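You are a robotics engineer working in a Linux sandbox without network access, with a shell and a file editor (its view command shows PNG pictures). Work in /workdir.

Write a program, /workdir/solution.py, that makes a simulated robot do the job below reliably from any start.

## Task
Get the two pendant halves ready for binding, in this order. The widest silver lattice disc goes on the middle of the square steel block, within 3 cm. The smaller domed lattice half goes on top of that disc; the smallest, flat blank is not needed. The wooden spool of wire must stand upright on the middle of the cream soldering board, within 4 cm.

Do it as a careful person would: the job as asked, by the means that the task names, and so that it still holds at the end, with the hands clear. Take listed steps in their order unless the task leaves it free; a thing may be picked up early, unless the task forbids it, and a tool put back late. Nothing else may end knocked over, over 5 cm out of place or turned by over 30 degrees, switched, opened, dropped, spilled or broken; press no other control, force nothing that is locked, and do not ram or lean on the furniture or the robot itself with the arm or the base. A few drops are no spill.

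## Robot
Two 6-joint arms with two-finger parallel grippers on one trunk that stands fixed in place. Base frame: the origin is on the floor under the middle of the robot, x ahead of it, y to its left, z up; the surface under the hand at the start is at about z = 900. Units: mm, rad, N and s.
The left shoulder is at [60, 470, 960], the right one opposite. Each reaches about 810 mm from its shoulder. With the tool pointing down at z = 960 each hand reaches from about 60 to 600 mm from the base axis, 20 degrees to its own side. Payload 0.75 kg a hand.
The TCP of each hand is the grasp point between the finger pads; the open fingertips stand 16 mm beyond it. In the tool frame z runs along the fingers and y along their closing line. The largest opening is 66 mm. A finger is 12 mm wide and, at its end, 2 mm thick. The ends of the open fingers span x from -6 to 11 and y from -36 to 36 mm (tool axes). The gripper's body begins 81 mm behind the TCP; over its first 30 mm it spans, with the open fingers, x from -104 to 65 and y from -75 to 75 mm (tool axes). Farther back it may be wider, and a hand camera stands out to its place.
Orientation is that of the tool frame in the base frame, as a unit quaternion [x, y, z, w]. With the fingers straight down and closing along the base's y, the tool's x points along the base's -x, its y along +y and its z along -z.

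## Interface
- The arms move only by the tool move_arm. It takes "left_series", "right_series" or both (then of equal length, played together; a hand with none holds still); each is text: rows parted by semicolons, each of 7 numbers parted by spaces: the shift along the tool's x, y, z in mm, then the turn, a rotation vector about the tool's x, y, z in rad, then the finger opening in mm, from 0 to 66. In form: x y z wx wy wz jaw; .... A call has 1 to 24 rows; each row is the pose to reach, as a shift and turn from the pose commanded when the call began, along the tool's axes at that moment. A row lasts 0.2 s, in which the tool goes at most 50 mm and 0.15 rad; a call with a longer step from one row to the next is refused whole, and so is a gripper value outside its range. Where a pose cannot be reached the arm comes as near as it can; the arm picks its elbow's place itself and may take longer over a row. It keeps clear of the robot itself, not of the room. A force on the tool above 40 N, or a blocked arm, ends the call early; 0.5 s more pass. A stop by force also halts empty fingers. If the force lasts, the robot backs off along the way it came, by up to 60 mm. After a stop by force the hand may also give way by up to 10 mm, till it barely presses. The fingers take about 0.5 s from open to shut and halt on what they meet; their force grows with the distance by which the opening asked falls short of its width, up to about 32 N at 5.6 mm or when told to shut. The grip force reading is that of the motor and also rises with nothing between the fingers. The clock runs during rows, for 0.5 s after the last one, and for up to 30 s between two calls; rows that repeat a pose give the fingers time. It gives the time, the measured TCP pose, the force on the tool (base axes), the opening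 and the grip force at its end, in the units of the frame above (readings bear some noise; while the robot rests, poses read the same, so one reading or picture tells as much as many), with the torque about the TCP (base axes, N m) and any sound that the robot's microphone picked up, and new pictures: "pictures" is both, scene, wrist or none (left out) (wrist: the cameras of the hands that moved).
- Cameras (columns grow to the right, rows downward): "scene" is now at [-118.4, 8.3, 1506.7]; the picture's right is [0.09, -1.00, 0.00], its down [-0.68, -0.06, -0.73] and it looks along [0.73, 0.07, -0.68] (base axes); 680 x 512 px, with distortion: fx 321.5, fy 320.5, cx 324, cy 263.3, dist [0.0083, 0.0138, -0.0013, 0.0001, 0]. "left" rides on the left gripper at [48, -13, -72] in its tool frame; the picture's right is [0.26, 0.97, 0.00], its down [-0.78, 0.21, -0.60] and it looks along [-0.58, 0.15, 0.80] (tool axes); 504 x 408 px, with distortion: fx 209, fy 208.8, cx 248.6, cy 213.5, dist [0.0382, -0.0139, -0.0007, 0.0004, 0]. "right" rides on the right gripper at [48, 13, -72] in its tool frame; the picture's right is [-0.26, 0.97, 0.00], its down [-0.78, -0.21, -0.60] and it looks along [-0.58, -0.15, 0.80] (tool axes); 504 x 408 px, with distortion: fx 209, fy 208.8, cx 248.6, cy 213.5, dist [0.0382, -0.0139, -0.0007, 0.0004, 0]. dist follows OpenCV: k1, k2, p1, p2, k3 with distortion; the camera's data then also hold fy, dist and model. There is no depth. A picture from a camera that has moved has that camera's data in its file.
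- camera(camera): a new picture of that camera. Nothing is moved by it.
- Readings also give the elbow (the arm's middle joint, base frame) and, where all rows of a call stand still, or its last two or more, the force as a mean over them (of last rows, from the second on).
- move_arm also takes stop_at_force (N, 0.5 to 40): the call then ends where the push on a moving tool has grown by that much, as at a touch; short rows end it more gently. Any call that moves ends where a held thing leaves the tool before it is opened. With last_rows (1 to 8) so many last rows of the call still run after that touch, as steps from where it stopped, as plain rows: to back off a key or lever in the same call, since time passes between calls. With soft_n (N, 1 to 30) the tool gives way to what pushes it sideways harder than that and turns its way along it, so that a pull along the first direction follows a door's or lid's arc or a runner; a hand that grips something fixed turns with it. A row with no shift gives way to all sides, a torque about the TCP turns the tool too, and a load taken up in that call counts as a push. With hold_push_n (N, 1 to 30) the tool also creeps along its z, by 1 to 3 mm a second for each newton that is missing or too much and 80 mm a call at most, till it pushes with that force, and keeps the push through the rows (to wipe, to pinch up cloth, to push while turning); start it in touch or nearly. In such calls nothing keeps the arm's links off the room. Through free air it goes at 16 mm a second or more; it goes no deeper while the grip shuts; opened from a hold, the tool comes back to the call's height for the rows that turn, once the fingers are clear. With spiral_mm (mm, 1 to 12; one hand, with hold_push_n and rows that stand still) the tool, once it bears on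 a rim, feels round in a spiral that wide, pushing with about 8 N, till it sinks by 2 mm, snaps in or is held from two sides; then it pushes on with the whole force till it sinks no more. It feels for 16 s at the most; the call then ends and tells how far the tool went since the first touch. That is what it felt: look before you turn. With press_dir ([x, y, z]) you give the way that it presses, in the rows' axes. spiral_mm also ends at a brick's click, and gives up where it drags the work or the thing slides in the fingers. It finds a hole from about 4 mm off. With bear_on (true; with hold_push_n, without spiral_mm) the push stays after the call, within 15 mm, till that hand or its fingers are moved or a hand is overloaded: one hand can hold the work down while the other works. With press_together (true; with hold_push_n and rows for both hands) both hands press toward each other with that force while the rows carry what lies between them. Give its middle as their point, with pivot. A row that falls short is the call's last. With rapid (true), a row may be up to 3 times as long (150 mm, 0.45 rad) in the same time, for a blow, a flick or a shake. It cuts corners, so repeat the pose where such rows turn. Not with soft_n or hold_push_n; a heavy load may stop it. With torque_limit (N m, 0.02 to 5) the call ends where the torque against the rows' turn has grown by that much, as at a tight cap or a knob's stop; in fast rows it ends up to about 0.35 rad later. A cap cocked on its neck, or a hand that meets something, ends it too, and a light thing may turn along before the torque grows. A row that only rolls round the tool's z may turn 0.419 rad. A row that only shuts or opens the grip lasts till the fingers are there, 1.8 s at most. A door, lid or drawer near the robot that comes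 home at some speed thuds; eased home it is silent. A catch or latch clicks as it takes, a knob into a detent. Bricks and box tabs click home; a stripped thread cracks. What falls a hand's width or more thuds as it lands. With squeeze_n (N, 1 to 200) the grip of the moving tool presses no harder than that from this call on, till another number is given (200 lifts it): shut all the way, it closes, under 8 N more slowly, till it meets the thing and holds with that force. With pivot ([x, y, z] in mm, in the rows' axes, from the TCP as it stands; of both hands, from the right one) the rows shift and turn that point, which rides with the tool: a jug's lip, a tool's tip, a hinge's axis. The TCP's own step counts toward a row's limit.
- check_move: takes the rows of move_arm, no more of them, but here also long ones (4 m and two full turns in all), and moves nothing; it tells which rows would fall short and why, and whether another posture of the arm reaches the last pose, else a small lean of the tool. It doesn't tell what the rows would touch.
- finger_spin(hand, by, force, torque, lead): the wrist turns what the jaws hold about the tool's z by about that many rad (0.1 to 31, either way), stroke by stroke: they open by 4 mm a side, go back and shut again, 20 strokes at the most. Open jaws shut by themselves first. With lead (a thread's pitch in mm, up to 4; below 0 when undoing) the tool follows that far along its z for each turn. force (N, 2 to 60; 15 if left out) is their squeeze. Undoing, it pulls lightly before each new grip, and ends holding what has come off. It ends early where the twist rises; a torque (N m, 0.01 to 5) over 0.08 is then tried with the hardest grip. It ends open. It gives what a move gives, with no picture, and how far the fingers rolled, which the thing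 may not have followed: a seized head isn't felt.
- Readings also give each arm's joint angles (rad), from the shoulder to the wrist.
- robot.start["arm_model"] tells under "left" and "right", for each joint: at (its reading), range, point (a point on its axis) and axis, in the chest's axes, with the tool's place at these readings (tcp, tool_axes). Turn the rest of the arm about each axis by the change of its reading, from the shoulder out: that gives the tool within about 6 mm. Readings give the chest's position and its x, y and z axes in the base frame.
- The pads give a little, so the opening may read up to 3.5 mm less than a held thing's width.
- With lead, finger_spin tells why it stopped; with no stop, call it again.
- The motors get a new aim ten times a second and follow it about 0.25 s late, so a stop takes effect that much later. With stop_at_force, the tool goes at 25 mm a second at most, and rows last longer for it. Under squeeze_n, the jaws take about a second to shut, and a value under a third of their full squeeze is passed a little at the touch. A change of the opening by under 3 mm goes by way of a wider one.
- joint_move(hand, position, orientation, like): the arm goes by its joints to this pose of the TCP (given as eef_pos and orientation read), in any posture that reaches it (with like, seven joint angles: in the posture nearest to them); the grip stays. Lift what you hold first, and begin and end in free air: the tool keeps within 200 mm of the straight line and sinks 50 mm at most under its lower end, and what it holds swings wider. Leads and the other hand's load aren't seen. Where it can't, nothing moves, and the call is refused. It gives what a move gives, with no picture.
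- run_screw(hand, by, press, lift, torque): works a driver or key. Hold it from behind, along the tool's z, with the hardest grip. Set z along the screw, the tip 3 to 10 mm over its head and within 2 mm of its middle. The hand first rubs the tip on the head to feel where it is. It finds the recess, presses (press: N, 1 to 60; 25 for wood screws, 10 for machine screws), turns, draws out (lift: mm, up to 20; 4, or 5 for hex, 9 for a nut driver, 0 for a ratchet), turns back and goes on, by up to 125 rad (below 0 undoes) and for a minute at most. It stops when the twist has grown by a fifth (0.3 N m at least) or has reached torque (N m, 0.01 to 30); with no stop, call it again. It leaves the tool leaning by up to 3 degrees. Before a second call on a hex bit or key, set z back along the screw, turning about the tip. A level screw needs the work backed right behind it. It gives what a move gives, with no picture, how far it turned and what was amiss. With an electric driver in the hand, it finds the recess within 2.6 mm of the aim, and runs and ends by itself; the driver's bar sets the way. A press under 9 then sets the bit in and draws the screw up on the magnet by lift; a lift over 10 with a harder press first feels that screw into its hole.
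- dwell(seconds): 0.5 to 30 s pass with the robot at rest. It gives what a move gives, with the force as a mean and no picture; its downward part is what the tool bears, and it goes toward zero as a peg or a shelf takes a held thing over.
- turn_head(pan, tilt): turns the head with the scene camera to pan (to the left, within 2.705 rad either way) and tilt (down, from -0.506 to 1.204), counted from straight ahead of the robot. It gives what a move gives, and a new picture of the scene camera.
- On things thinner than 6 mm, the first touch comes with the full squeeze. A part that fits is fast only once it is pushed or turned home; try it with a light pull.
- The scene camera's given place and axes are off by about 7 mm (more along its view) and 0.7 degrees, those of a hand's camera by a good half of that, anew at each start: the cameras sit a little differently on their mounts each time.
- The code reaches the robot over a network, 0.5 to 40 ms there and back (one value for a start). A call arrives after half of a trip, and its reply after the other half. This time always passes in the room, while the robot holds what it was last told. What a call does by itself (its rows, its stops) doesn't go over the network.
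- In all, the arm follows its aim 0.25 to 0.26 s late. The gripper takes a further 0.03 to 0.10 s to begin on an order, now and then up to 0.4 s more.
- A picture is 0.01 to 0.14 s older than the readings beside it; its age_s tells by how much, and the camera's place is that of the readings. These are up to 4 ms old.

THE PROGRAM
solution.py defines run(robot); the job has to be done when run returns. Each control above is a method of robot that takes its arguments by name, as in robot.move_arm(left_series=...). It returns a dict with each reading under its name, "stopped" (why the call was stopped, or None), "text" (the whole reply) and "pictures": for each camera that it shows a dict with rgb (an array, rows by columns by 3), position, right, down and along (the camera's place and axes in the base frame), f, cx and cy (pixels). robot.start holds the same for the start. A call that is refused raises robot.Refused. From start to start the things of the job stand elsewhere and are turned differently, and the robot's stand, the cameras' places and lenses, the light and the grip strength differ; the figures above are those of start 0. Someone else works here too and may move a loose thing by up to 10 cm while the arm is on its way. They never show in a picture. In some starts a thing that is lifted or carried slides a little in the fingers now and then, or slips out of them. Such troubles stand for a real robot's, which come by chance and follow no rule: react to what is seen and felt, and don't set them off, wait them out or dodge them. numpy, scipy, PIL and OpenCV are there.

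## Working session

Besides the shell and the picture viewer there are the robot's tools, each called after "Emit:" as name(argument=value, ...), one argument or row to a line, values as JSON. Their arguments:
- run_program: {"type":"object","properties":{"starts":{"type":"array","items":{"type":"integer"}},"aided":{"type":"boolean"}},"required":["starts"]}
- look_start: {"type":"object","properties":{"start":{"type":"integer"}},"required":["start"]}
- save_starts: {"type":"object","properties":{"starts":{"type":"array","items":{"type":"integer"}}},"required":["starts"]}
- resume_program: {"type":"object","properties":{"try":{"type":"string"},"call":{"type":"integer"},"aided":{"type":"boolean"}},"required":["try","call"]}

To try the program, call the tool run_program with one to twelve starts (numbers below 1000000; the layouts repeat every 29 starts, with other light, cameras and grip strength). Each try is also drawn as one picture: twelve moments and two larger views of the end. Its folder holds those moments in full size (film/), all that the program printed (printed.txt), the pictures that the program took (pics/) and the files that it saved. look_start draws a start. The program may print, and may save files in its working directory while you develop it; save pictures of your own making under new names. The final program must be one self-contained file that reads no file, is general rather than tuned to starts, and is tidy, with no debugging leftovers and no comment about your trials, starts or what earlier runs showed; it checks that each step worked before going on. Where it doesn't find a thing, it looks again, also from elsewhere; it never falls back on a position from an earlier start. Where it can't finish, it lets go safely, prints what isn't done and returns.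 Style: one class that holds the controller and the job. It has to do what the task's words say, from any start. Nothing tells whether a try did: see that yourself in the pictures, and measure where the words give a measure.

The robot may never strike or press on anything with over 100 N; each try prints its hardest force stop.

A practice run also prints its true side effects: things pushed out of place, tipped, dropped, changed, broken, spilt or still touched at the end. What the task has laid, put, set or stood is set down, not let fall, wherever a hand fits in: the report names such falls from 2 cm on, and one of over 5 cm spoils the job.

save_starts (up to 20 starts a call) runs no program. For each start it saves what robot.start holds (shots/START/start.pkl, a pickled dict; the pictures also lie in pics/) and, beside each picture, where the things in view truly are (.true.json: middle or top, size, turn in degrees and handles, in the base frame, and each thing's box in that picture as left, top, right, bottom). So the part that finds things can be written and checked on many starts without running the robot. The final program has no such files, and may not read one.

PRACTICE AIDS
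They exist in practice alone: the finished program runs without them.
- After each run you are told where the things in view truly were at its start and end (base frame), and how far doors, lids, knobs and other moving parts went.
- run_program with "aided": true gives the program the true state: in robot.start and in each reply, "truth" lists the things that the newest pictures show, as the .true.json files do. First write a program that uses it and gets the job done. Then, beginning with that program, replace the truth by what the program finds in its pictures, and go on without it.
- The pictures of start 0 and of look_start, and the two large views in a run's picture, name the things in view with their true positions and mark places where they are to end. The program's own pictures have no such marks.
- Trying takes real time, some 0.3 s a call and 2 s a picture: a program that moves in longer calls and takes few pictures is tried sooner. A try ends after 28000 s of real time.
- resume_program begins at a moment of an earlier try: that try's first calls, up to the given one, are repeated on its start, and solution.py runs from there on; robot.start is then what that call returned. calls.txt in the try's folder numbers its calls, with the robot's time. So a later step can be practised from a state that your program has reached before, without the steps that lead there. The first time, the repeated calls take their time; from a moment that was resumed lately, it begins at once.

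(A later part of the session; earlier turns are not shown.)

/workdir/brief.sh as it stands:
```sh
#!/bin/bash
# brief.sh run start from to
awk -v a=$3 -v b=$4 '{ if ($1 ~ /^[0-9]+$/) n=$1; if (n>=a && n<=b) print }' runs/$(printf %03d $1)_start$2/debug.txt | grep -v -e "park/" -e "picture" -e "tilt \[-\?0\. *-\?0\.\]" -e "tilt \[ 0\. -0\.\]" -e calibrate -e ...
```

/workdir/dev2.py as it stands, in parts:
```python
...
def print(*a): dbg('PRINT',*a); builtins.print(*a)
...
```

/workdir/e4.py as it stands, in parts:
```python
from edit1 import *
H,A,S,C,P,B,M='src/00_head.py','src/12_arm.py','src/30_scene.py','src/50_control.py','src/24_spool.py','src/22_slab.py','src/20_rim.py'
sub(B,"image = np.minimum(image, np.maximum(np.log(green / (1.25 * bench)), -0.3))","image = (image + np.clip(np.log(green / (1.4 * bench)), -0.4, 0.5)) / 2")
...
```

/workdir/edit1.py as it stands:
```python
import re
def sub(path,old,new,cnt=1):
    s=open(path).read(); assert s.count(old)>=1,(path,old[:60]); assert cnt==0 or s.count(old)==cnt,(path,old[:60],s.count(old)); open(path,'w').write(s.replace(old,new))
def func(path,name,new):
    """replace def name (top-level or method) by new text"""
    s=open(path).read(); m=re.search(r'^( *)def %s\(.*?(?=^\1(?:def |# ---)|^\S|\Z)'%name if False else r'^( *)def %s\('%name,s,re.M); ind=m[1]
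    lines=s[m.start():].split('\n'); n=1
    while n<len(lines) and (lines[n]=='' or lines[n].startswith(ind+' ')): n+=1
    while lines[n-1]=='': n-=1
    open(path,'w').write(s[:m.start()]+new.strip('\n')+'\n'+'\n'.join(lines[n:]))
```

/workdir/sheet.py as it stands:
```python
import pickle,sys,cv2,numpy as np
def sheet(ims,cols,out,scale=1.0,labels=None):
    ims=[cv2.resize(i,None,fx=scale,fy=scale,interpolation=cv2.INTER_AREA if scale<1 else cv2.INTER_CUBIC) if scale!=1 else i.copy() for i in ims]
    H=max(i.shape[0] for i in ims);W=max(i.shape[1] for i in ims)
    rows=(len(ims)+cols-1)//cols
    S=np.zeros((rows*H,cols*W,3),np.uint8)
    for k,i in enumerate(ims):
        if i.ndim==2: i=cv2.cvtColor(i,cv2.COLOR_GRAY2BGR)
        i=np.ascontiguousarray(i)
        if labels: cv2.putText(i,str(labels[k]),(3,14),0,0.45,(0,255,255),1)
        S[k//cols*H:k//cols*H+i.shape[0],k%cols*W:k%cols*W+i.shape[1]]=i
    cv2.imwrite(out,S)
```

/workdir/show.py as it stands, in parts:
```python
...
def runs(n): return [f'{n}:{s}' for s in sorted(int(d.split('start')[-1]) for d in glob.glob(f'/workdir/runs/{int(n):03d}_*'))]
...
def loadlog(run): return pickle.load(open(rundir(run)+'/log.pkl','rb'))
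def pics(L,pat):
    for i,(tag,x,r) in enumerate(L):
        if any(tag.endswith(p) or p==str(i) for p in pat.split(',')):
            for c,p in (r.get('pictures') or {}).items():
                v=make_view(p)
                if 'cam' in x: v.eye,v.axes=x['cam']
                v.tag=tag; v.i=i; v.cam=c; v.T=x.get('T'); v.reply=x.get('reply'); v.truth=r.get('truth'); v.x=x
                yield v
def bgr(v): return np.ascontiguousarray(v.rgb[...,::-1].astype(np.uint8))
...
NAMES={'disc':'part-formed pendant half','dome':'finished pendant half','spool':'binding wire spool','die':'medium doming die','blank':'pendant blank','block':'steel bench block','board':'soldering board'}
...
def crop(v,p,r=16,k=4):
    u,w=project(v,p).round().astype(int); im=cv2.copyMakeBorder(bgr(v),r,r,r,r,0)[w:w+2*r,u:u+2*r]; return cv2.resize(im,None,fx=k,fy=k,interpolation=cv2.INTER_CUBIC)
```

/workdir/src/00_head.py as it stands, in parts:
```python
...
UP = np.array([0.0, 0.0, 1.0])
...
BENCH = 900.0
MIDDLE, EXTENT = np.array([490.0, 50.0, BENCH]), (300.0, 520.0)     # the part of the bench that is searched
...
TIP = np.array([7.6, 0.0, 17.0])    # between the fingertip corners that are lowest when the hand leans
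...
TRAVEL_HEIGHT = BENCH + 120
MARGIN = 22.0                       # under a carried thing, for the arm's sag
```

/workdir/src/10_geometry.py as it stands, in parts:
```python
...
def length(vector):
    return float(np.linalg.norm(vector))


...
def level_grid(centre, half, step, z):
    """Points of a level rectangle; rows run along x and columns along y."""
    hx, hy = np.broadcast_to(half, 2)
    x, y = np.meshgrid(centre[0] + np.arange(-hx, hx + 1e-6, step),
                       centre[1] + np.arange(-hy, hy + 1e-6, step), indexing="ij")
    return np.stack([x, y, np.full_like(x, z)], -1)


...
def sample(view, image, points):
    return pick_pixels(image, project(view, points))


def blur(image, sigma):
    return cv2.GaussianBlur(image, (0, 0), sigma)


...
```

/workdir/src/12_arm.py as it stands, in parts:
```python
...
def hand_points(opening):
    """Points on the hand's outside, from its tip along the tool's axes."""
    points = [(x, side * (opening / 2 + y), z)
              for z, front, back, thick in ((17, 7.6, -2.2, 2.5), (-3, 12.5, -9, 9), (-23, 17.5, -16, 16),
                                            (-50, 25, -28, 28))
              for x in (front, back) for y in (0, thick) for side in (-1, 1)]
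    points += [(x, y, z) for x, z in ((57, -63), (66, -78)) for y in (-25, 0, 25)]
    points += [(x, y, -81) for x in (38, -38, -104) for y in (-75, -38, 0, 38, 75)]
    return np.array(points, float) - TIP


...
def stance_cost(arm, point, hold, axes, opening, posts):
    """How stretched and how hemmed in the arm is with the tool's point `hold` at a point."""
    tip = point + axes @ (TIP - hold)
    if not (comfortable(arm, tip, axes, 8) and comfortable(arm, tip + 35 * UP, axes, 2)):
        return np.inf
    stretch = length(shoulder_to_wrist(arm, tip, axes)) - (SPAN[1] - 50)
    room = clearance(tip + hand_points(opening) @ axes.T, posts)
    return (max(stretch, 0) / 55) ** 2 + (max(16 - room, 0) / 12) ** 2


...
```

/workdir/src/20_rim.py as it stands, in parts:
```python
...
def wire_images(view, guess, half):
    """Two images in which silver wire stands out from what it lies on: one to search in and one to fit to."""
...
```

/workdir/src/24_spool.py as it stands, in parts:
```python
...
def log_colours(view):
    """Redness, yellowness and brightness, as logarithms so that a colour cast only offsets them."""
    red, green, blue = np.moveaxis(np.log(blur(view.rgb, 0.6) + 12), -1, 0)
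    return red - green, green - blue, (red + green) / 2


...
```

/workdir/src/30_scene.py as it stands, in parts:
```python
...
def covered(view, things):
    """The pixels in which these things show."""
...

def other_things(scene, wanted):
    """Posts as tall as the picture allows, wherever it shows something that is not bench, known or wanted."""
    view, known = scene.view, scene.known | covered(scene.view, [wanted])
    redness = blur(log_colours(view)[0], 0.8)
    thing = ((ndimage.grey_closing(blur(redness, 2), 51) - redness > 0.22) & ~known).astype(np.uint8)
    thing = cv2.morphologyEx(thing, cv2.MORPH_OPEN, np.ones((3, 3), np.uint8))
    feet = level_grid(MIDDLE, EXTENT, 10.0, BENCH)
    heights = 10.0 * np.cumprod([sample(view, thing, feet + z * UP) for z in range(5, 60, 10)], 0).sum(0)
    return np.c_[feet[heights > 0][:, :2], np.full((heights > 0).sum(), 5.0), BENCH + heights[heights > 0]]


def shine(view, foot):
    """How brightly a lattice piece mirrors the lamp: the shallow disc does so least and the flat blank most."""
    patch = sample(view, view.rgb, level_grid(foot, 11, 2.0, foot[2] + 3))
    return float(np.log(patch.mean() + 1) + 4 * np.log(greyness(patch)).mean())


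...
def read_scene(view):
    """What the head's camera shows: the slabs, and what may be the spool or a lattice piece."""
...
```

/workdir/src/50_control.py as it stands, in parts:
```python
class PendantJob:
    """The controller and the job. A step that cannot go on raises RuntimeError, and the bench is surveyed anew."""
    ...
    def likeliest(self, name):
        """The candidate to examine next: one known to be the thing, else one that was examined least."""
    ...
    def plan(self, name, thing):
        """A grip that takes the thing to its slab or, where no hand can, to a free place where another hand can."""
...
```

```bash
cd /workdir && ls runs | tail -10 && for s in 25 26 27; do echo == $s; grep -n -e PRINT -e bowl_depth -e find_rim -e read_scene -e plan_grip -e "  T " runs/012_start$s/debug.txt | sed 's/  */ /g' | cut -c1-210 | tail -42 | head -30; done
```

```text
011_start22
011_start23
012_start13
012_start19
012_start24
012_start25
012_start26
012_start27
012_start28
012_start7
== 25
58: * read_scene S[578 -94 900]+-2.1 S[ 724 -240 900]--1.1 Y[558 -92 900]--1.9 Y[ 718 -326 900]--1.5 Y[ 722 -236 900]--1.4 L[314 26 900]+4.0 L[ 600 -360 900]+5.3 L[ 222 -160 900]-3.8 L[561 115 920]+4.6
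59: * plan_grip disc left cost - lean 0.55 head -1.05 -0.88
63: * find_rim [309.5 28.7 908.8] tilt [-1.5 2.4] seen 0.93 score 0.00
66: * find_rim [318.1 32.1 907.1] tilt [-0.5 3.1] seen 0.93 score 0.00
67: * bowl_depth 7.0 0.90
68:PRINT Trouble: looking for the disc at [314. 26.] showed dome.
74: * read_scene S[586 -88 900]+-2.1 S[ 728 -240 900]--1.3 Y[566 -86 900]--1.9 Y[ 728 -326 900]--1.4 Y[ 766 -234 900]--1.4 L[320 32 900]+4.0 L[ 608 -358 900]+5.3 L[567 121 920]+4.5
75: * plan_grip disc left cost - lean 0.55 head -0.60 -0.62
78: * find_rim [541. 120.6 932.8] tilt [-2. 4.] seen 0.76 score 0.00
81: * find_rim [547.4 122.6 923.9] tilt [-2.3 3.2] seen 0.82 score 0.00
82: * bowl_depth 10.0 0.08
83:PRINT Trouble: looking for the disc at [567. 121.] showed nothing.
89: * read_scene S[578 -86 900]+-2.2 Y[560 -84 900]--2.1 Y[ 722 -320 900]--1.4 Y[ 734 -228 900]--1.4 L[314 32 900]+3.9 L[ 600 -354 900]+5.3 L[560 120 920]+4.5
90: * plan_grip None
91: * plan_grip disc left cost - lean 0.65 head -1.01 -0.88
92: * plan_grip disc right cost - lean 0.70 head 0.21 0.76
96: * find_rim [ 617.9 -362.9 902. ] tilt [-2.1 -0.7] seen 0.91 score 0.00
99: * find_rim [ 614.3 -352. 902.3] tilt [-1.5 -0.8] seen 0.94 score 0.00
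100: * bowl_depth 0.75 0.89
101:PRINT Trouble: looking for the disc at [ 600. -354.] showed blank.
106: * read_scene S[572 -88 900]+-2.0 S[ 720 -238 900]--1.1 Y[560 -88 900]--2.1 Y[ 740 -238 900]--1.5 Y[ 720 -324 900]--1.4 L[316 28 900]+3.9 L[ 602 -356 900]+5.2 L[562 119 920]+4.5
107: * plan_grip disc left cost - lean 0.55 head -1.05 -0.88
111: * find_rim [309.4 28.7 909. ] tilt [-1.3 1.9] seen 0.88 score 0.00
114: * find_rim [317.9 32. 907.4] tilt [-0.5 3.1] seen 0.93 score 0.00
115: * bowl_depth 7.0 0.90
116:PRINT Trouble: looking for the disc at [316. 28.] showed dome.
122: * read_scene S[578 -94 900]+-2.1 S[ 720 -240 900]--1.3 Y[558 -92 900]--1.9 Y[ 718 -328 900]--1.4 Y[ 754 -238 900]--1.4 L[316 26 900]+4.1 L[ 600 -360 900]+5.2 L[561 115 920]+4.6
123: * plan_grip disc left cost - lean 0.55 head -0.62 -0.64
126: * find_rim [541.4 120. 931.9] tilt [-1.9 3.5] seen 0.77 score 0.00
129: * find_rim [547.3 122.1 923.6] tilt [-2.3 3.2] seen 0.81 score 0.00
== 26
91: * find_rim [268.8 48.8 908. ] tilt [0.7 1.9] seen 0.94 score 0.00
92: * bowl_depth 7.0 0.88
95: * find_rim [270. 48.6 908.8] tilt [0.6 1.9] seen 0.93 score 0.00
105: T finished [268.0, 46.0, 925.0] 1
107: T finished [449.0, 158.0, 945.0] 1
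109: T finished [512.0, 197.0, 947.0] 0
113: T finished [533.0, 179.0, 958.0] 1
115: * find_rim [533.6 180.4 924.5] tilt [-0.9 1.4] seen 0.54 score 0.00
116:PRINT mode dome 52
118: T finished [488.0, 202.0, 946.0] 0
120: T finished [468.0, 242.0, 904.0] 180
121:PRINT Trouble: dropped.
126: * read_scene S[626 -52 900]+-2.1 Y[608 -54 900]--2.0 Y[ 720 -222 900]--1.5 Y[ 700 -316 900]--1.5 L[480 256 900]+4.1 L[ 510 -382 900]+4.8 L[561 201 920]+4.4
127: * plan_grip dome left cost - lean 0.45 head -0.47 -0.51
130: * find_rim [462.9 239.8 901.8] tilt [-1.6 -0.4] seen 0.77 score 0.00
133: * find_rim [469.2 243.3 894.7] tilt [-0.3 6.3] seen 0.65 score 0.00
134: * bowl_depth -10.0 0.30
135:PRINT Trouble: looking for the dome at [480. 256.] showed nothing.
140: * read_scene S[620 -52 900]+-2.1 Y[602 -52 900]--2.0 Y[ 714 -226 900]--1.7 Y[ 682 -312 900]--1.7 L[478 254 900]+4.1 L[ 504 -382 900]+4.7 L[555 200 920]+4.5
141: * plan_grip dome left cost - lean 0.45 head -0.50 -0.51
144: * find_rim [506.1 198.2 936.7] tilt [-0.6 1.6] seen 0.15 score 0.00
145:PRINT Trouble: looking for the dome at [555. 200.] showed nothing.
149: * read_scene S[636 -54 900]+-2.1 Y[616 -56 900]--2.0 Y[ 704 -320 900]--1.6 Y[ 730 -230 900]--1.5 L[488 256 900]+3.9 L[ 520 -386 900]+4.9 L[568 208 920]+4.5 L[566 172 920]-4.3
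150: * plan_grip dome left cost - lean 0.45 head -0.47 -0.50
153: * find_rim [525.3 210.7 916.6] tilt [-0.4 -0.9] seen 0.08 score 0.00
154:PRINT Trouble: looking for the dome at [569. 209.] showed nothing.
158: * read_scene S[624 -50 900]+-2.0 Y[606 -50 900]--2.0 Y[ 712 -318 900]--1.6 Y[ 728 -220 900]--1.2 L[480 256 900]+4.0 L[ 510 -382 900]+4.7 L[555 204 920]+4.4
159: * plan_grip None
160: * plan_grip dome left cost - lean 0.45 head -0.18 -0.51
161: * plan_grip dome right cost - lean 0.80 head -0.06 0.94
== 27
98: T finished [471.0, 194.0, 924.0] 0
99:PRINT Trouble: dropped.
104: * read_scene S[582 34 900]+-2.3 Y[566 32 900]--2.0 Y[ 722 -248 900]--1.6 Y[ 700 -340 900]--1.3 L[ 538 -406 900]+5.2 L[538 157 920]+4.7 L[510 181 920]+4.6
105: * plan_grip dome left cost - lean 0.45 head -0.57 -0.59
108: * find_rim [472.7 196.4 927.2] tilt [-2. -0.1] seen 0.79 score 0.00
111: * find_rim [471.6 195.1 927.7] tilt [-0.2 -0.5] seen 0.80 score 0.00
112: * bowl_depth 7.5 0.27
113:PRINT Trouble: looking for the dome at [510. 181.] showed nothing.
118: * read_scene S[584 34 900]+-2.4 Y[568 36 900]--1.9 Y[ 722 -246 900]--1.8 Y[ 704 -334 900]--1.3 L[ 540 -404 900]+5.1 L[541 160 920]+4.7 L[513 184 920]+4.7
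119: * plan_grip dome left cost - lean 0.45 head -0.57 -0.83
122: * find_rim [496.7 193.5 934.6] tilt [-0.5 -0.6] seen 0.20 score 0.00
123:PRINT Trouble: looking for the dome at [541. 160.] showed nothing.
127: * read_scene S[576 30 900]+-2.4 Y[564 30 900]--1.8 Y[ 716 -252 900]--1.6 Y[ 696 -342 900]--1.3 L[ 538 -408 900]+5.2 L[535 160 920]+4.8 L[505 180 920]+4.7
128: * plan_grip None
129: * plan_grip dome left cost - lean 0.45 head -0.71 -0.85
130: * plan_grip dome right cost - lean 0.85 head 0.38 1.03
133: * find_rim [ 516.9 -385.7 902.3] tilt [2.3 2. ] seen 0.94 score 0.00
136: * find_rim [ 522.3 -388.4 900.1] tilt [3.1 1.6] seen 0.93 score 0.00
137: * bowl_depth 0.75 0.95
138:PRINT Trouble: looking for the dome at [ 538. -408.] showed blank.
143: * read_scene S[580 32 900]+-2.4 Y[564 32 900]--2.0 Y[ 716 -340 900]--1.6 Y[ 724 -248 900]--1.4 L[ 538 -406 900]+5.2 L[538 156 920]+4.7 L[510 180 920]+4.7
144: * plan_grip dome left cost - lean 0.45 head -0.57 -0.59
147: * find_rim [472.5 196.6 927.4] tilt [-2.3 -0.4] seen 0.78 score 0.00
150: * find_rim [471.6 195.3 927.8] tilt [-0.1 -0.7] seen 0.83 score 0.00
151: * bowl_depth 7.5 0.25
152:PRINT Trouble: looking for the dome at [511. 181.] showed nothing.
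157: * read_scene S[582 32 900]+-2.4 Y[568 34 900]--1.9 Y[ 716 -240 900]--1.5 Y[ 698 -334 900]--1.3 L[ 540 -406 900]+5.2 L[538 161 920]+4.8 L[508 181 920]+4.7
158: * plan_grip dome left cost - lean 0.45 head -0.57 -0.84
161: * find_rim [518.7 161.1 922.3] tilt [-0.6 -1. ] seen 0.73 score 0.00
164: * find_rim [518. 161.1 924.6] tilt [1.2 0.3] seen 0.73 score 0.00
```

```bash
cd /workdir && bash brief.sh 12 7 88 100 170; grep -n -i -e force runs/012_start7/printed.txt | head
```

```text
 * read_scene S[634 26 900]+-2 S[722 -234 900]--1 Y[616 30 900]--1 Y[716 -314 900]--1 Y[714 -230 900]--1 L[604 -354 900]+5 L[590 184 920]+4 L[602 150 920]+4.3
 * plan_grip dome left cost - lean 0.45 head -0.99 -0.52
 90 examine_half/look_down_on l [569 219 1017] F [-22, 8, -8] 66.1
 * find_rim [583. 199 932] tilt [3 -4] seen 0.29 score 0.00
PRINT Trouble: looking for the dome at [591. 184.] showed nothing.
 * read_scene S[626 26 900]+-2 S[696 562 900]--1 S[718 -230 900]--1 Y[610 30 900]--1 Y[708 -312 900]--1 Y[708 -228 900]--1 L[600 -352 900]+5 L[590 182 920]+4 L[604 148 92
 * plan_grip None
 * plan_grip dome left cost - lean 0.45 head -0.64 -0.78
 * plan_grip dome right cost - lean 0.95 head 1.02 0.96
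 94 examine_half/look_down_on r [580 -378 1014] F [-23, -1, -8] 66.1
 * find_rim [616 -361 899] tilt [-1 -0] seen 0.92 score 0.00
 96 examine_half r [622. -354 996] F [-6, 1, -6] 66.1
 T butane to [615, -505, 972] 0
PRINT Trouble: stopped in row 9 (right hand): the force on the tool passed its limit at 43 N (the readings are from after the stop); the commanded pose is now the measure
 * read_scene S[628 26 900]+-2 S[696 562 900]--1 S[720 -230 900]--1 Y[612 30 900]--1 Y[710 -312 900]--1 Y[710 -226 900]--1 L[600 -352 900]+5 L[590 184 920]+4 L[602 150 92
PRINT Not done: placing the dome
9:Trouble: stopped in row 9 (right hand): the force on the tool passed its limit at 43 N (the readings are from after the stop); the commanded pose is now the measured one.
```

```bash
cd /workdir && cat > t30.py <<'EOF'
from show import *
ims=[];lab=[]
for r in ('12:7','12:25','11:10','11:13','11:20','11:23'):
    v=next(pics(loadlog(r),'survey'))
    ims.append(bgr(v)[60:420]); lab.append(r)
sheet(ims,2,'v/a.png',1.0,labels=lab)
for t in v.truth: print({k:t[k] for k in t if k in('name','centre','top','size')})
EOF
python3 t30.py; cat lib.py | head -30
```

```text
{'name': 'part-formed pendant half', 'centre': [335.0, 153.0, 902.0], 'size': [41.0, 41.0, 5.0]}
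{'name': 'steel bench block', 'top': [563.0, 192.0, 920.0], 'size': [80.0, 80.0]}
{'name': 'finished pendant half', 'centre': [379.0, 62.0, 904.0], 'size': [41.0, 41.0, 8.0]}
{'name': 'binding wire spool', 'centre': [628.0, -28.0, 925.0], 'size': [33.0, 33.0, 50.0]}
{'name': 'soldering board', 'top': [352.0, -102.0, 914.0], 'size': [120.0, 120.0]}
{'name': 'nail brush', 'centre': [512.0, -750.0, 917.0], 'size': [95.0, 36.0, 34.0]}
{'name': 'smallest ball punch', 'centre': [560.0, 724.0, 950.0], 'size': [12.0, 12.0, 84.0]}
{'name': 'slim ball punch', 'centre': [560.0, 672.0, 951.0], 'size': [16.0, 16.0, 86.0]}
{'name': 'smaller ball punch', 'centre': [560.0, 620.0, 952.0], 'size': [20.0, 20.0, 88.0]}
{'name': 'small ball punch', 'centre': [560.0, 568.0, 953.0], 'size': [25.0, 25.0, 90.0]}
{'name': 'punch rack', 'centre': [560.0, 620.0, 920.0], 'size': [270.0, 60.0, 40.0]}
{'name': 'medium ball punch', 'centre': [560.0, 516.0, 955.0], 'size': [32.0, 32.0, 94.0]}
{'name': 'gas knob', 'centre': [595.0, -510.0, 1056.0]}
import glob
exec(''.join(open(f).read() for f in sorted(glob.glob('/workdir/src/*.py'))))
import pickle, time, sys
from sheet import sheet
np.set_printoptions(precision=1,suppress=True,linewidth=200)
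```

View /workdir/v/a.png

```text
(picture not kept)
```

```bash
cd /workdir && cat > t31.py <<'EOF'
from show import *
def other2(scene, wanted, top=180, ext=(300,680)):
    view, known = scene.view, scene.known | covered(scene.view, [wanted])
    redness = blur(log_colours(view)[0], 0.8)
    thing = ((ndimage.grey_closing(blur(redness, 2), 51) - redness > 0.22) & ~known).astype(np.uint8)
    thing = cv2.morphologyEx(thing, cv2.MORPH_OPEN, np.ones((3, 3), np.uint8))
    feet = level_grid(MIDDLE*[1,0,1], ext, 10.0, BENCH)
    heights = 10.0 * np.cumprod([sample(view, thing, feet + z * UP) for z in range(5, top, 10)], 0).sum(0)
    return feet,heights,thing
ims=[];lab=[]
for r in ('12:7','11:10','11:20','11:23'):
    v=next(pics(loadlog(r),'survey')); S=read_scene(v)
    feet,h,thing=other2(S,S.lattices[0])
    m=cv2.applyColorMap((h[::-1,::-1]/180*255).astype(np.uint8),cv2.COLORMAP_JET)
    ims.append(cv2.resize(m,(680,300),interpolation=cv2.INTER_NEAREST)); lab.append(r)
    im=bgr(v); im[thing>0,1]=200; ims.append(im[80:380]); lab.append('')
sheet(ims,2,'v/a.png',0.9,labels=lab)
EOF
python3 t31.py
```

```text
(no output)
```

View /workdir/v/a.png

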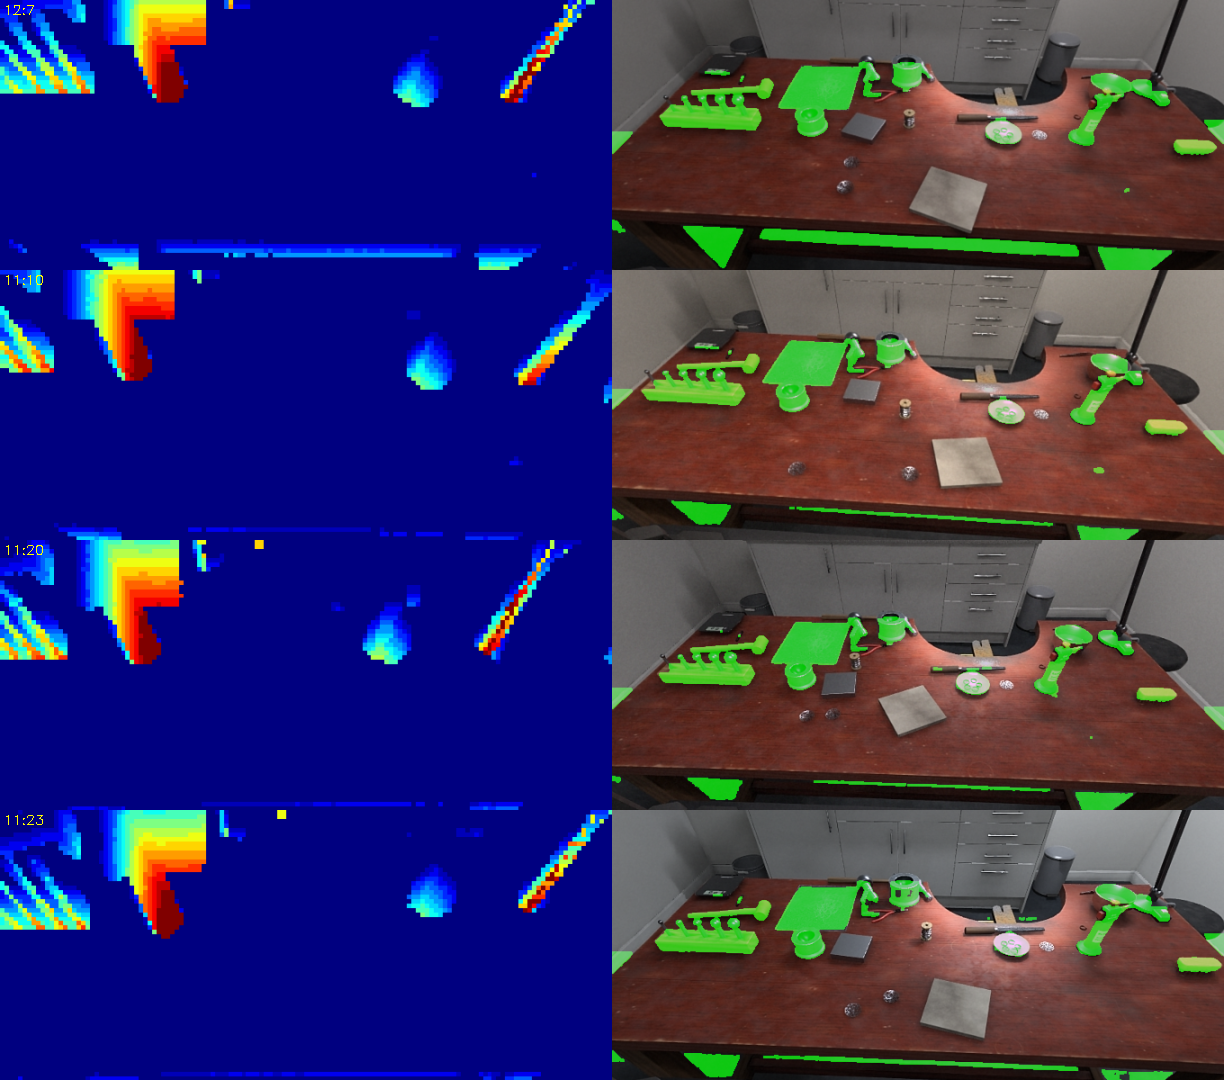

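```bash
cd /workdir && cp -r src src_v10 && python3 - <<'EOF'
from edit1 import *
func('src/30_scene.py','other_things','''
def other_things(scene, wanted):
    """Posts as tall as the picture allows, wherever it shows something that is not bench, known or wanted.

    Only slender shapes can be tall, and those get a wide berth.
    """
    view, known = scene.view, scene.known | covered(scene.view, [wanted])
    redness = blur(log_colours(view)[0], 0.8)
    thing = ((ndimage.grey_closing(blur(redness, 2), 51) - redness > 0.22) & ~known).astype(np.uint8)
    thing = ndimage.grey_opening(thing, 3)
    slender = thing & ~ndimage.maximum_filter(ndimage.minimum_filter(thing, 25), 55)
    feet = level_grid(MIDDLE, np.add(EXTENT, (0, 200)), 10.0, BENCH)
    layers = [sample(view, thing if z < LOW else slender, feet + z * UP) for z in range(5, 180, 10)]
    heights = 10.0 * np.cumprod(layers, 0).sum(0)
    return np.dstack([feet[..., :2], np.where(heights > 2 * LOW, BERTH, 5.0), BENCH + heights])[heights > 0]
''')
sub('src/00_head.py','''MARGIN = 22.0 ''','''LOW, BERTH = 60.0, 50.0             # how high most things on the bench are at most, and the berth for tall ones
MARGIN = 22.0 ''')
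sub('src/12_arm.py','''    return np.array(points, float) - TIP
''','''    points += [(38, y, z) for y in (-38, 38) for z in (-140, -200)]
    return np.array(points, float) - TIP
''')
sub('src/12_arm.py','''    return (max(stretch, 0) / 55) ** 2 + (max(16 - room, 0) / 12) ** 2''','''    return (max(stretch, 0) / 55) ** 2 + (max(16 - room, 0) / 12) ** 2 if room > -20 else np.inf''')
EOF
cat > t31.py <<'EOF'
from show import *
class R: pass
n=0
for r in runs(11)+runs(12)+runs(6):
    L=loadlog(r); v=next(pics(L,'survey')); rob=R(); rob.start=dict(L[0][2]); rob.start['pictures']={}
    j=PendantJob(rob); j.scene=S=read_scene(v); out=[]
    for name,th in [('disc',t) for t in sorted([t for t in S.lattices if t.clear],key=lambda t:t.rank)]+[('spool',j.likeliest('spool'))]:
        t0=time.time(); th.others=other_things(S,th); g=j.plan(name,th)
        out.append(f'{th.foot[:2].astype(int)}'+(f'{g.hand[0]}{g.lean:.2f},{g.heading:.1f},{g.last_heading:.1f}'+('R' if g.target[2]==BENCH else '') if g else 'None')+(f' {time.time()-t0:.0f}s' if time.time()-t0>2 else ''))
    tall=th.others[th.others[:,2]>10]; mid=tall[np.abs(tall[:,1])<430]
    print(r,' '.join(out).replace('  ',' '),'| tall',len(tall[tall[:,1]<0]),len(tall[tall[:,1]>0]),mid[:1,:2])
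EOF
python3 t31.py
```

```text
11:10 [330 308]l0.60,-0.5,-0.5 [328 14]l0.60,-1.0,-0.5 [ 574 -386]r0.90,-0.6,0.9R [554 38]l0.75,-0.7,-1.1 | tall 20 23 []
11:11 [336 308]l0.45,-0.5,-0.6 [276 104]l0.45,-1.0,-0.6 [ 574 -350]r0.95,-0.6,0.8R [666 144]l0.85,-0.2,-1.1 | tall 34 10 []
11:13 [256 170]l0.45,-0.2,-0.6 [338 122]l0.45,-0.9,-0.6 [ 502 -372]r0.80,-0.9,1.7R [568 -54]r0.65,0.7,1.0 | tall 38 23 []
11:14 [386 262]l0.45,-0.6,-0.6 [342 98]l0.45,-0.9,-0.6 [ 568 -324]r0.95,-0.5,1.4R [658 42]l0.95,-0.6,-1.3 | tall 28 18 []
11:15 [438 284]l0.45,-0.5,-0.6 [410 72]l0.45,-0.8,-0.6 [ 572 -392]r0.75,-0.9,0.9R [546 22]l0.65,-0.7,-1.1 | tall 29 18 []
11:16 [334 294]l0.45,-0.6,-0.5 [388 30]l0.45,-0.9,-0.5 [ 572 -300]r0.95,-0.8,1.2R [688 84]l0.95,-0.6,-1.0 | tall 35 0 [[ 540. -420.]]
11:18 [412 60]l0.45,-0.6,-0.6 [348 46]l0.45,-1.0,-0.6 [ 550 -446]r0.85,-0.8,0.9R [684 554]l0.80,1.2,-0.3 [534 -40]r0.60,0.7,0.8 | tall 19 13 []
11:19 [244 272]l0.45,-0.8,-0.7 [270 20]l0.45,-1.1,-0.7 [ 474 -450]r0.85,-0.8,0.9 [678 554]l0.85,1.2,-1.0 [568 -28]r0.70,0.7,0.8 | tall 26 13 []
11:20 [418 242]l0.45,-0.6,-0.4 [408 318]l0.45,-0.4,-0.4 [ 572 -292]r0.95,-0.8,0.8R [642 208]l0.60,-0.4,-0.9 | tall 38 18 [[ 540. -410.]]
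11:21 [272 328]l0.45,-0.6,-0.5 [286 194]l0.45,-0.9,-0.5 [ 566 -334]r0.95,-0.8,1.0R [494 14]l0.60,-0.8,-1.1 | tall 41 22 []
11:22 [458 208]l0.55,-0.6,-0.5 [320 102]l0.50,-1.0,-0.5 [ 612 -426]r0.85,-1.0,0.9R [598 -2]r0.90,0.7,0.4 | tall 21 24 []
11:23 [336 158]l0.45,-0.8,-0.5 [386 66]l0.45,-0.9,-0.5 [ 606 -390]r0.95,-0.7,0.9R [634 -24]r0.90,0.7,0.6 | tall 30 10 []
12:7 [466 180]l0.45,-0.6,-0.5 [382 180]l0.45,-0.7,-0.5 [ 606 -354]r0.95,-0.9,0.8R [630 26]l0.90,-0.7,-1.1 | tall 38 13 []
12:13 [256 170]l0.45,-0.2,-0.6 [338 122]l0.45,-0.9,-0.6 [ 502 -372]r0.80,-0.9,1.7R [568 -54]r0.65,0.7,1.0 | tall 40 19 []
12:19 [244 272]l0.45,-0.8,-0.7 [268 22]l0.45,-1.1,-0.7 [ 476 -448]r0.85,-0.7,0.9 [678 554]l0.90,1.2,-1.0 [566 -28]r0.70,0.7,0.8 | tall 26 13 []
12:24 [414 322]l0.45,-0.4,-0.5 [310 172]l0.45,-0.9,-0.5 [ 518 -350]r0.95,-0.8,1.2R [504 -2]r0.60,0.8,1.1 | tall 59 23 []
12:25 [466 112]l0.55,-0.7,-0.6 [330 98]l0.55,-0.9,-0.6 [ 602 -358]r0.80,-0.9,0.8R [578 -90]r0.60,0.6,0.8 | tall 44 0 []
12:26 [404 322]l0.45,-0.4,-0.5 [350 116]l0.45,-0.9,-0.5 [ 510 -382]r0.80,-0.9,0.9R [626 -52]r0.90,0.6,0.6 | tall 43 25 []
12:27 [382 296]l0.45,-0.5,-0.6 [286 80]l0.45,-1.0,-0.6 [ 540 -406]r0.85,-0.7,1.1R [582 34]l0.75,-0.7,-1.0 | tall 33 16 []
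12:28 [256 22]r0.60,1.4,0.8 [428 72]r0.60,1.0,0.8 [670 544]l0.90,1.2,-0.8 [ 544 -152]r0.60,0.6,0.8 | tall 19 14 []
6:0 [464 316]l0.45,-0.4,-0.4 [328 298]l0.45,-0.6,-0.4 [ 624 -268]r0.90,-0.8,1.1R [688 60]l1.00,-0.6,-1.6 | tall 32 20 [[ 590. -390.]]
6:2 [442 286]l0.65,-0.4,-0.6 [304 34]l0.70,-1.1,-0.6 [ 594 -404]r0.95,-1.0,0.7R [528  0]r0.65,0.8,0.9 | tall 39 14 []
6:3 [370 256]l0.45,-0.6,-0.5 [410 102]l0.45,-0.8,-0.5 [ 564 -338]r0.95,-0.5,1.1R [650 90]l0.90,-0.6,-1.1 | tall 43 24 []
6:4 [380 212]l0.45,-0.7,-0.6 [288 56]l0.45,-1.1,-0.6 [ 572 -426]r0.95,-1.0,0.9R [612 -64]r0.75,0.6,0.8 | tall 24 16 []
6:5 [280 212]l0.45,-0.9,-0.7 [356 -6]l0.45,-1.0,-0.7 [658 478]l0.95,-1.1,-0.5 [ 526 -152]r0.60,0.6,0.9 | tall 24 12 [[710.  70.]]
6:6 [402 450]l0.45,-0.1,-0.5 [290 290]l0.45,-0.7,-0.5 [ 548 -238]r0.95,-0.7,0.9R [484 172]l0.60,-0.6,-1.1 | tall 21 18 [[ 510. -350.]]
6:7 [466 180]l0.45,-0.6,-0.5 [382 180]l0.45,-0.7,-0.5 [ 604 -354]r0.95,-0.6,0.8R [632 26]l0.90,-0.7,-1.1 | tall 37 0 []
6:8 [366 328]l0.45,-0.4,-0.6 [360 224]l0.45,-0.7,-0.6 [ 588 -352]r0.95,-0.6,0.6R [686 60]l1.00,-0.6,-1.4 | tall 28 20 []
6:9 [274 264]l0.45,-1.0,-0.6 [260 204]l0.45,-1.2,-0.6 [ 512 -328]r0.90,-0.8,1.0R [548 -50]r0.60,0.7,1.0 | tall 44 21 []
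6:12 [422 168]l0.65,-0.7,-0.5 [442 16]l0.70,-0.9,-0.5 [ 630 -412]r0.90,-0.7,0.9R [718 536]l0.50,0.1,-0.6R [544  4]r0.75,0.8,0.7 | tall 31 10 []
6:17 [448 148]l0.80,-0.9,-0.8 [300 -80]r0.75,1.3,0.7 [696 546]l0.95,-1.0,-0.8 [698 484]l0.85,1.1,-0.8 [ 638 -196]r0.60,0.4,0.7 | tall 20 6 []
6:22 [458 208]l0.55,-0.6,-0.5 [318 102]l0.50,-1.2,-0.5 [ 612 -426]r0.85,-1.0,0.9R [598 -2]r0.90,0.7,0.4 | tall 23 22 []
```

```bash
cd /workdir && cat > t32.py <<'EOF'
from show import *
CASES=(('12:13','dome'),('12:24','dome'),('12:7','dome'),('12:25','disc'),('12:26','dome'),('12:27','dome'))
def cases():
  for r,who in CASES:
    L=loadlog(r); k=[i for i,(t,x,_) in enumerate(L) if 'dropped' in t][-1]
    V=[v for v in pics(L,'examine_half/look_down_on') if v.i>k]
    for v in V:
        t=v.T[NAMES[who]]; p=np.array(t['centre'])
        if length((v.eye-p)[:2])<130: break
    yield r,v,p,t
if __name__=='__main__':
  ims=[];lab=[]
  for r,v,p,t in cases():
    ims.append(crop(v,p,40,3)); lab.append(f'{r} {v.i}')
    rgb=blur(v.rgb,0.5); 
    for im in (wire_images(v,p,50)[0]*255, np.clip(np.linalg.norm(rgb-cv2.medianBlur(rgb.astype(np.uint8),11),axis=-1)*6,0,255)):
        w=SimpleNamespace(**vars(v)); w.rgb=np.dstack([im]*3); ims.append(crop(w,p,40,3)); lab.append('')
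  sheet(ims,6,'v/a.png',0.9,labels=lab)
EOF
python3 t32.py
```

```text
(no output)
```

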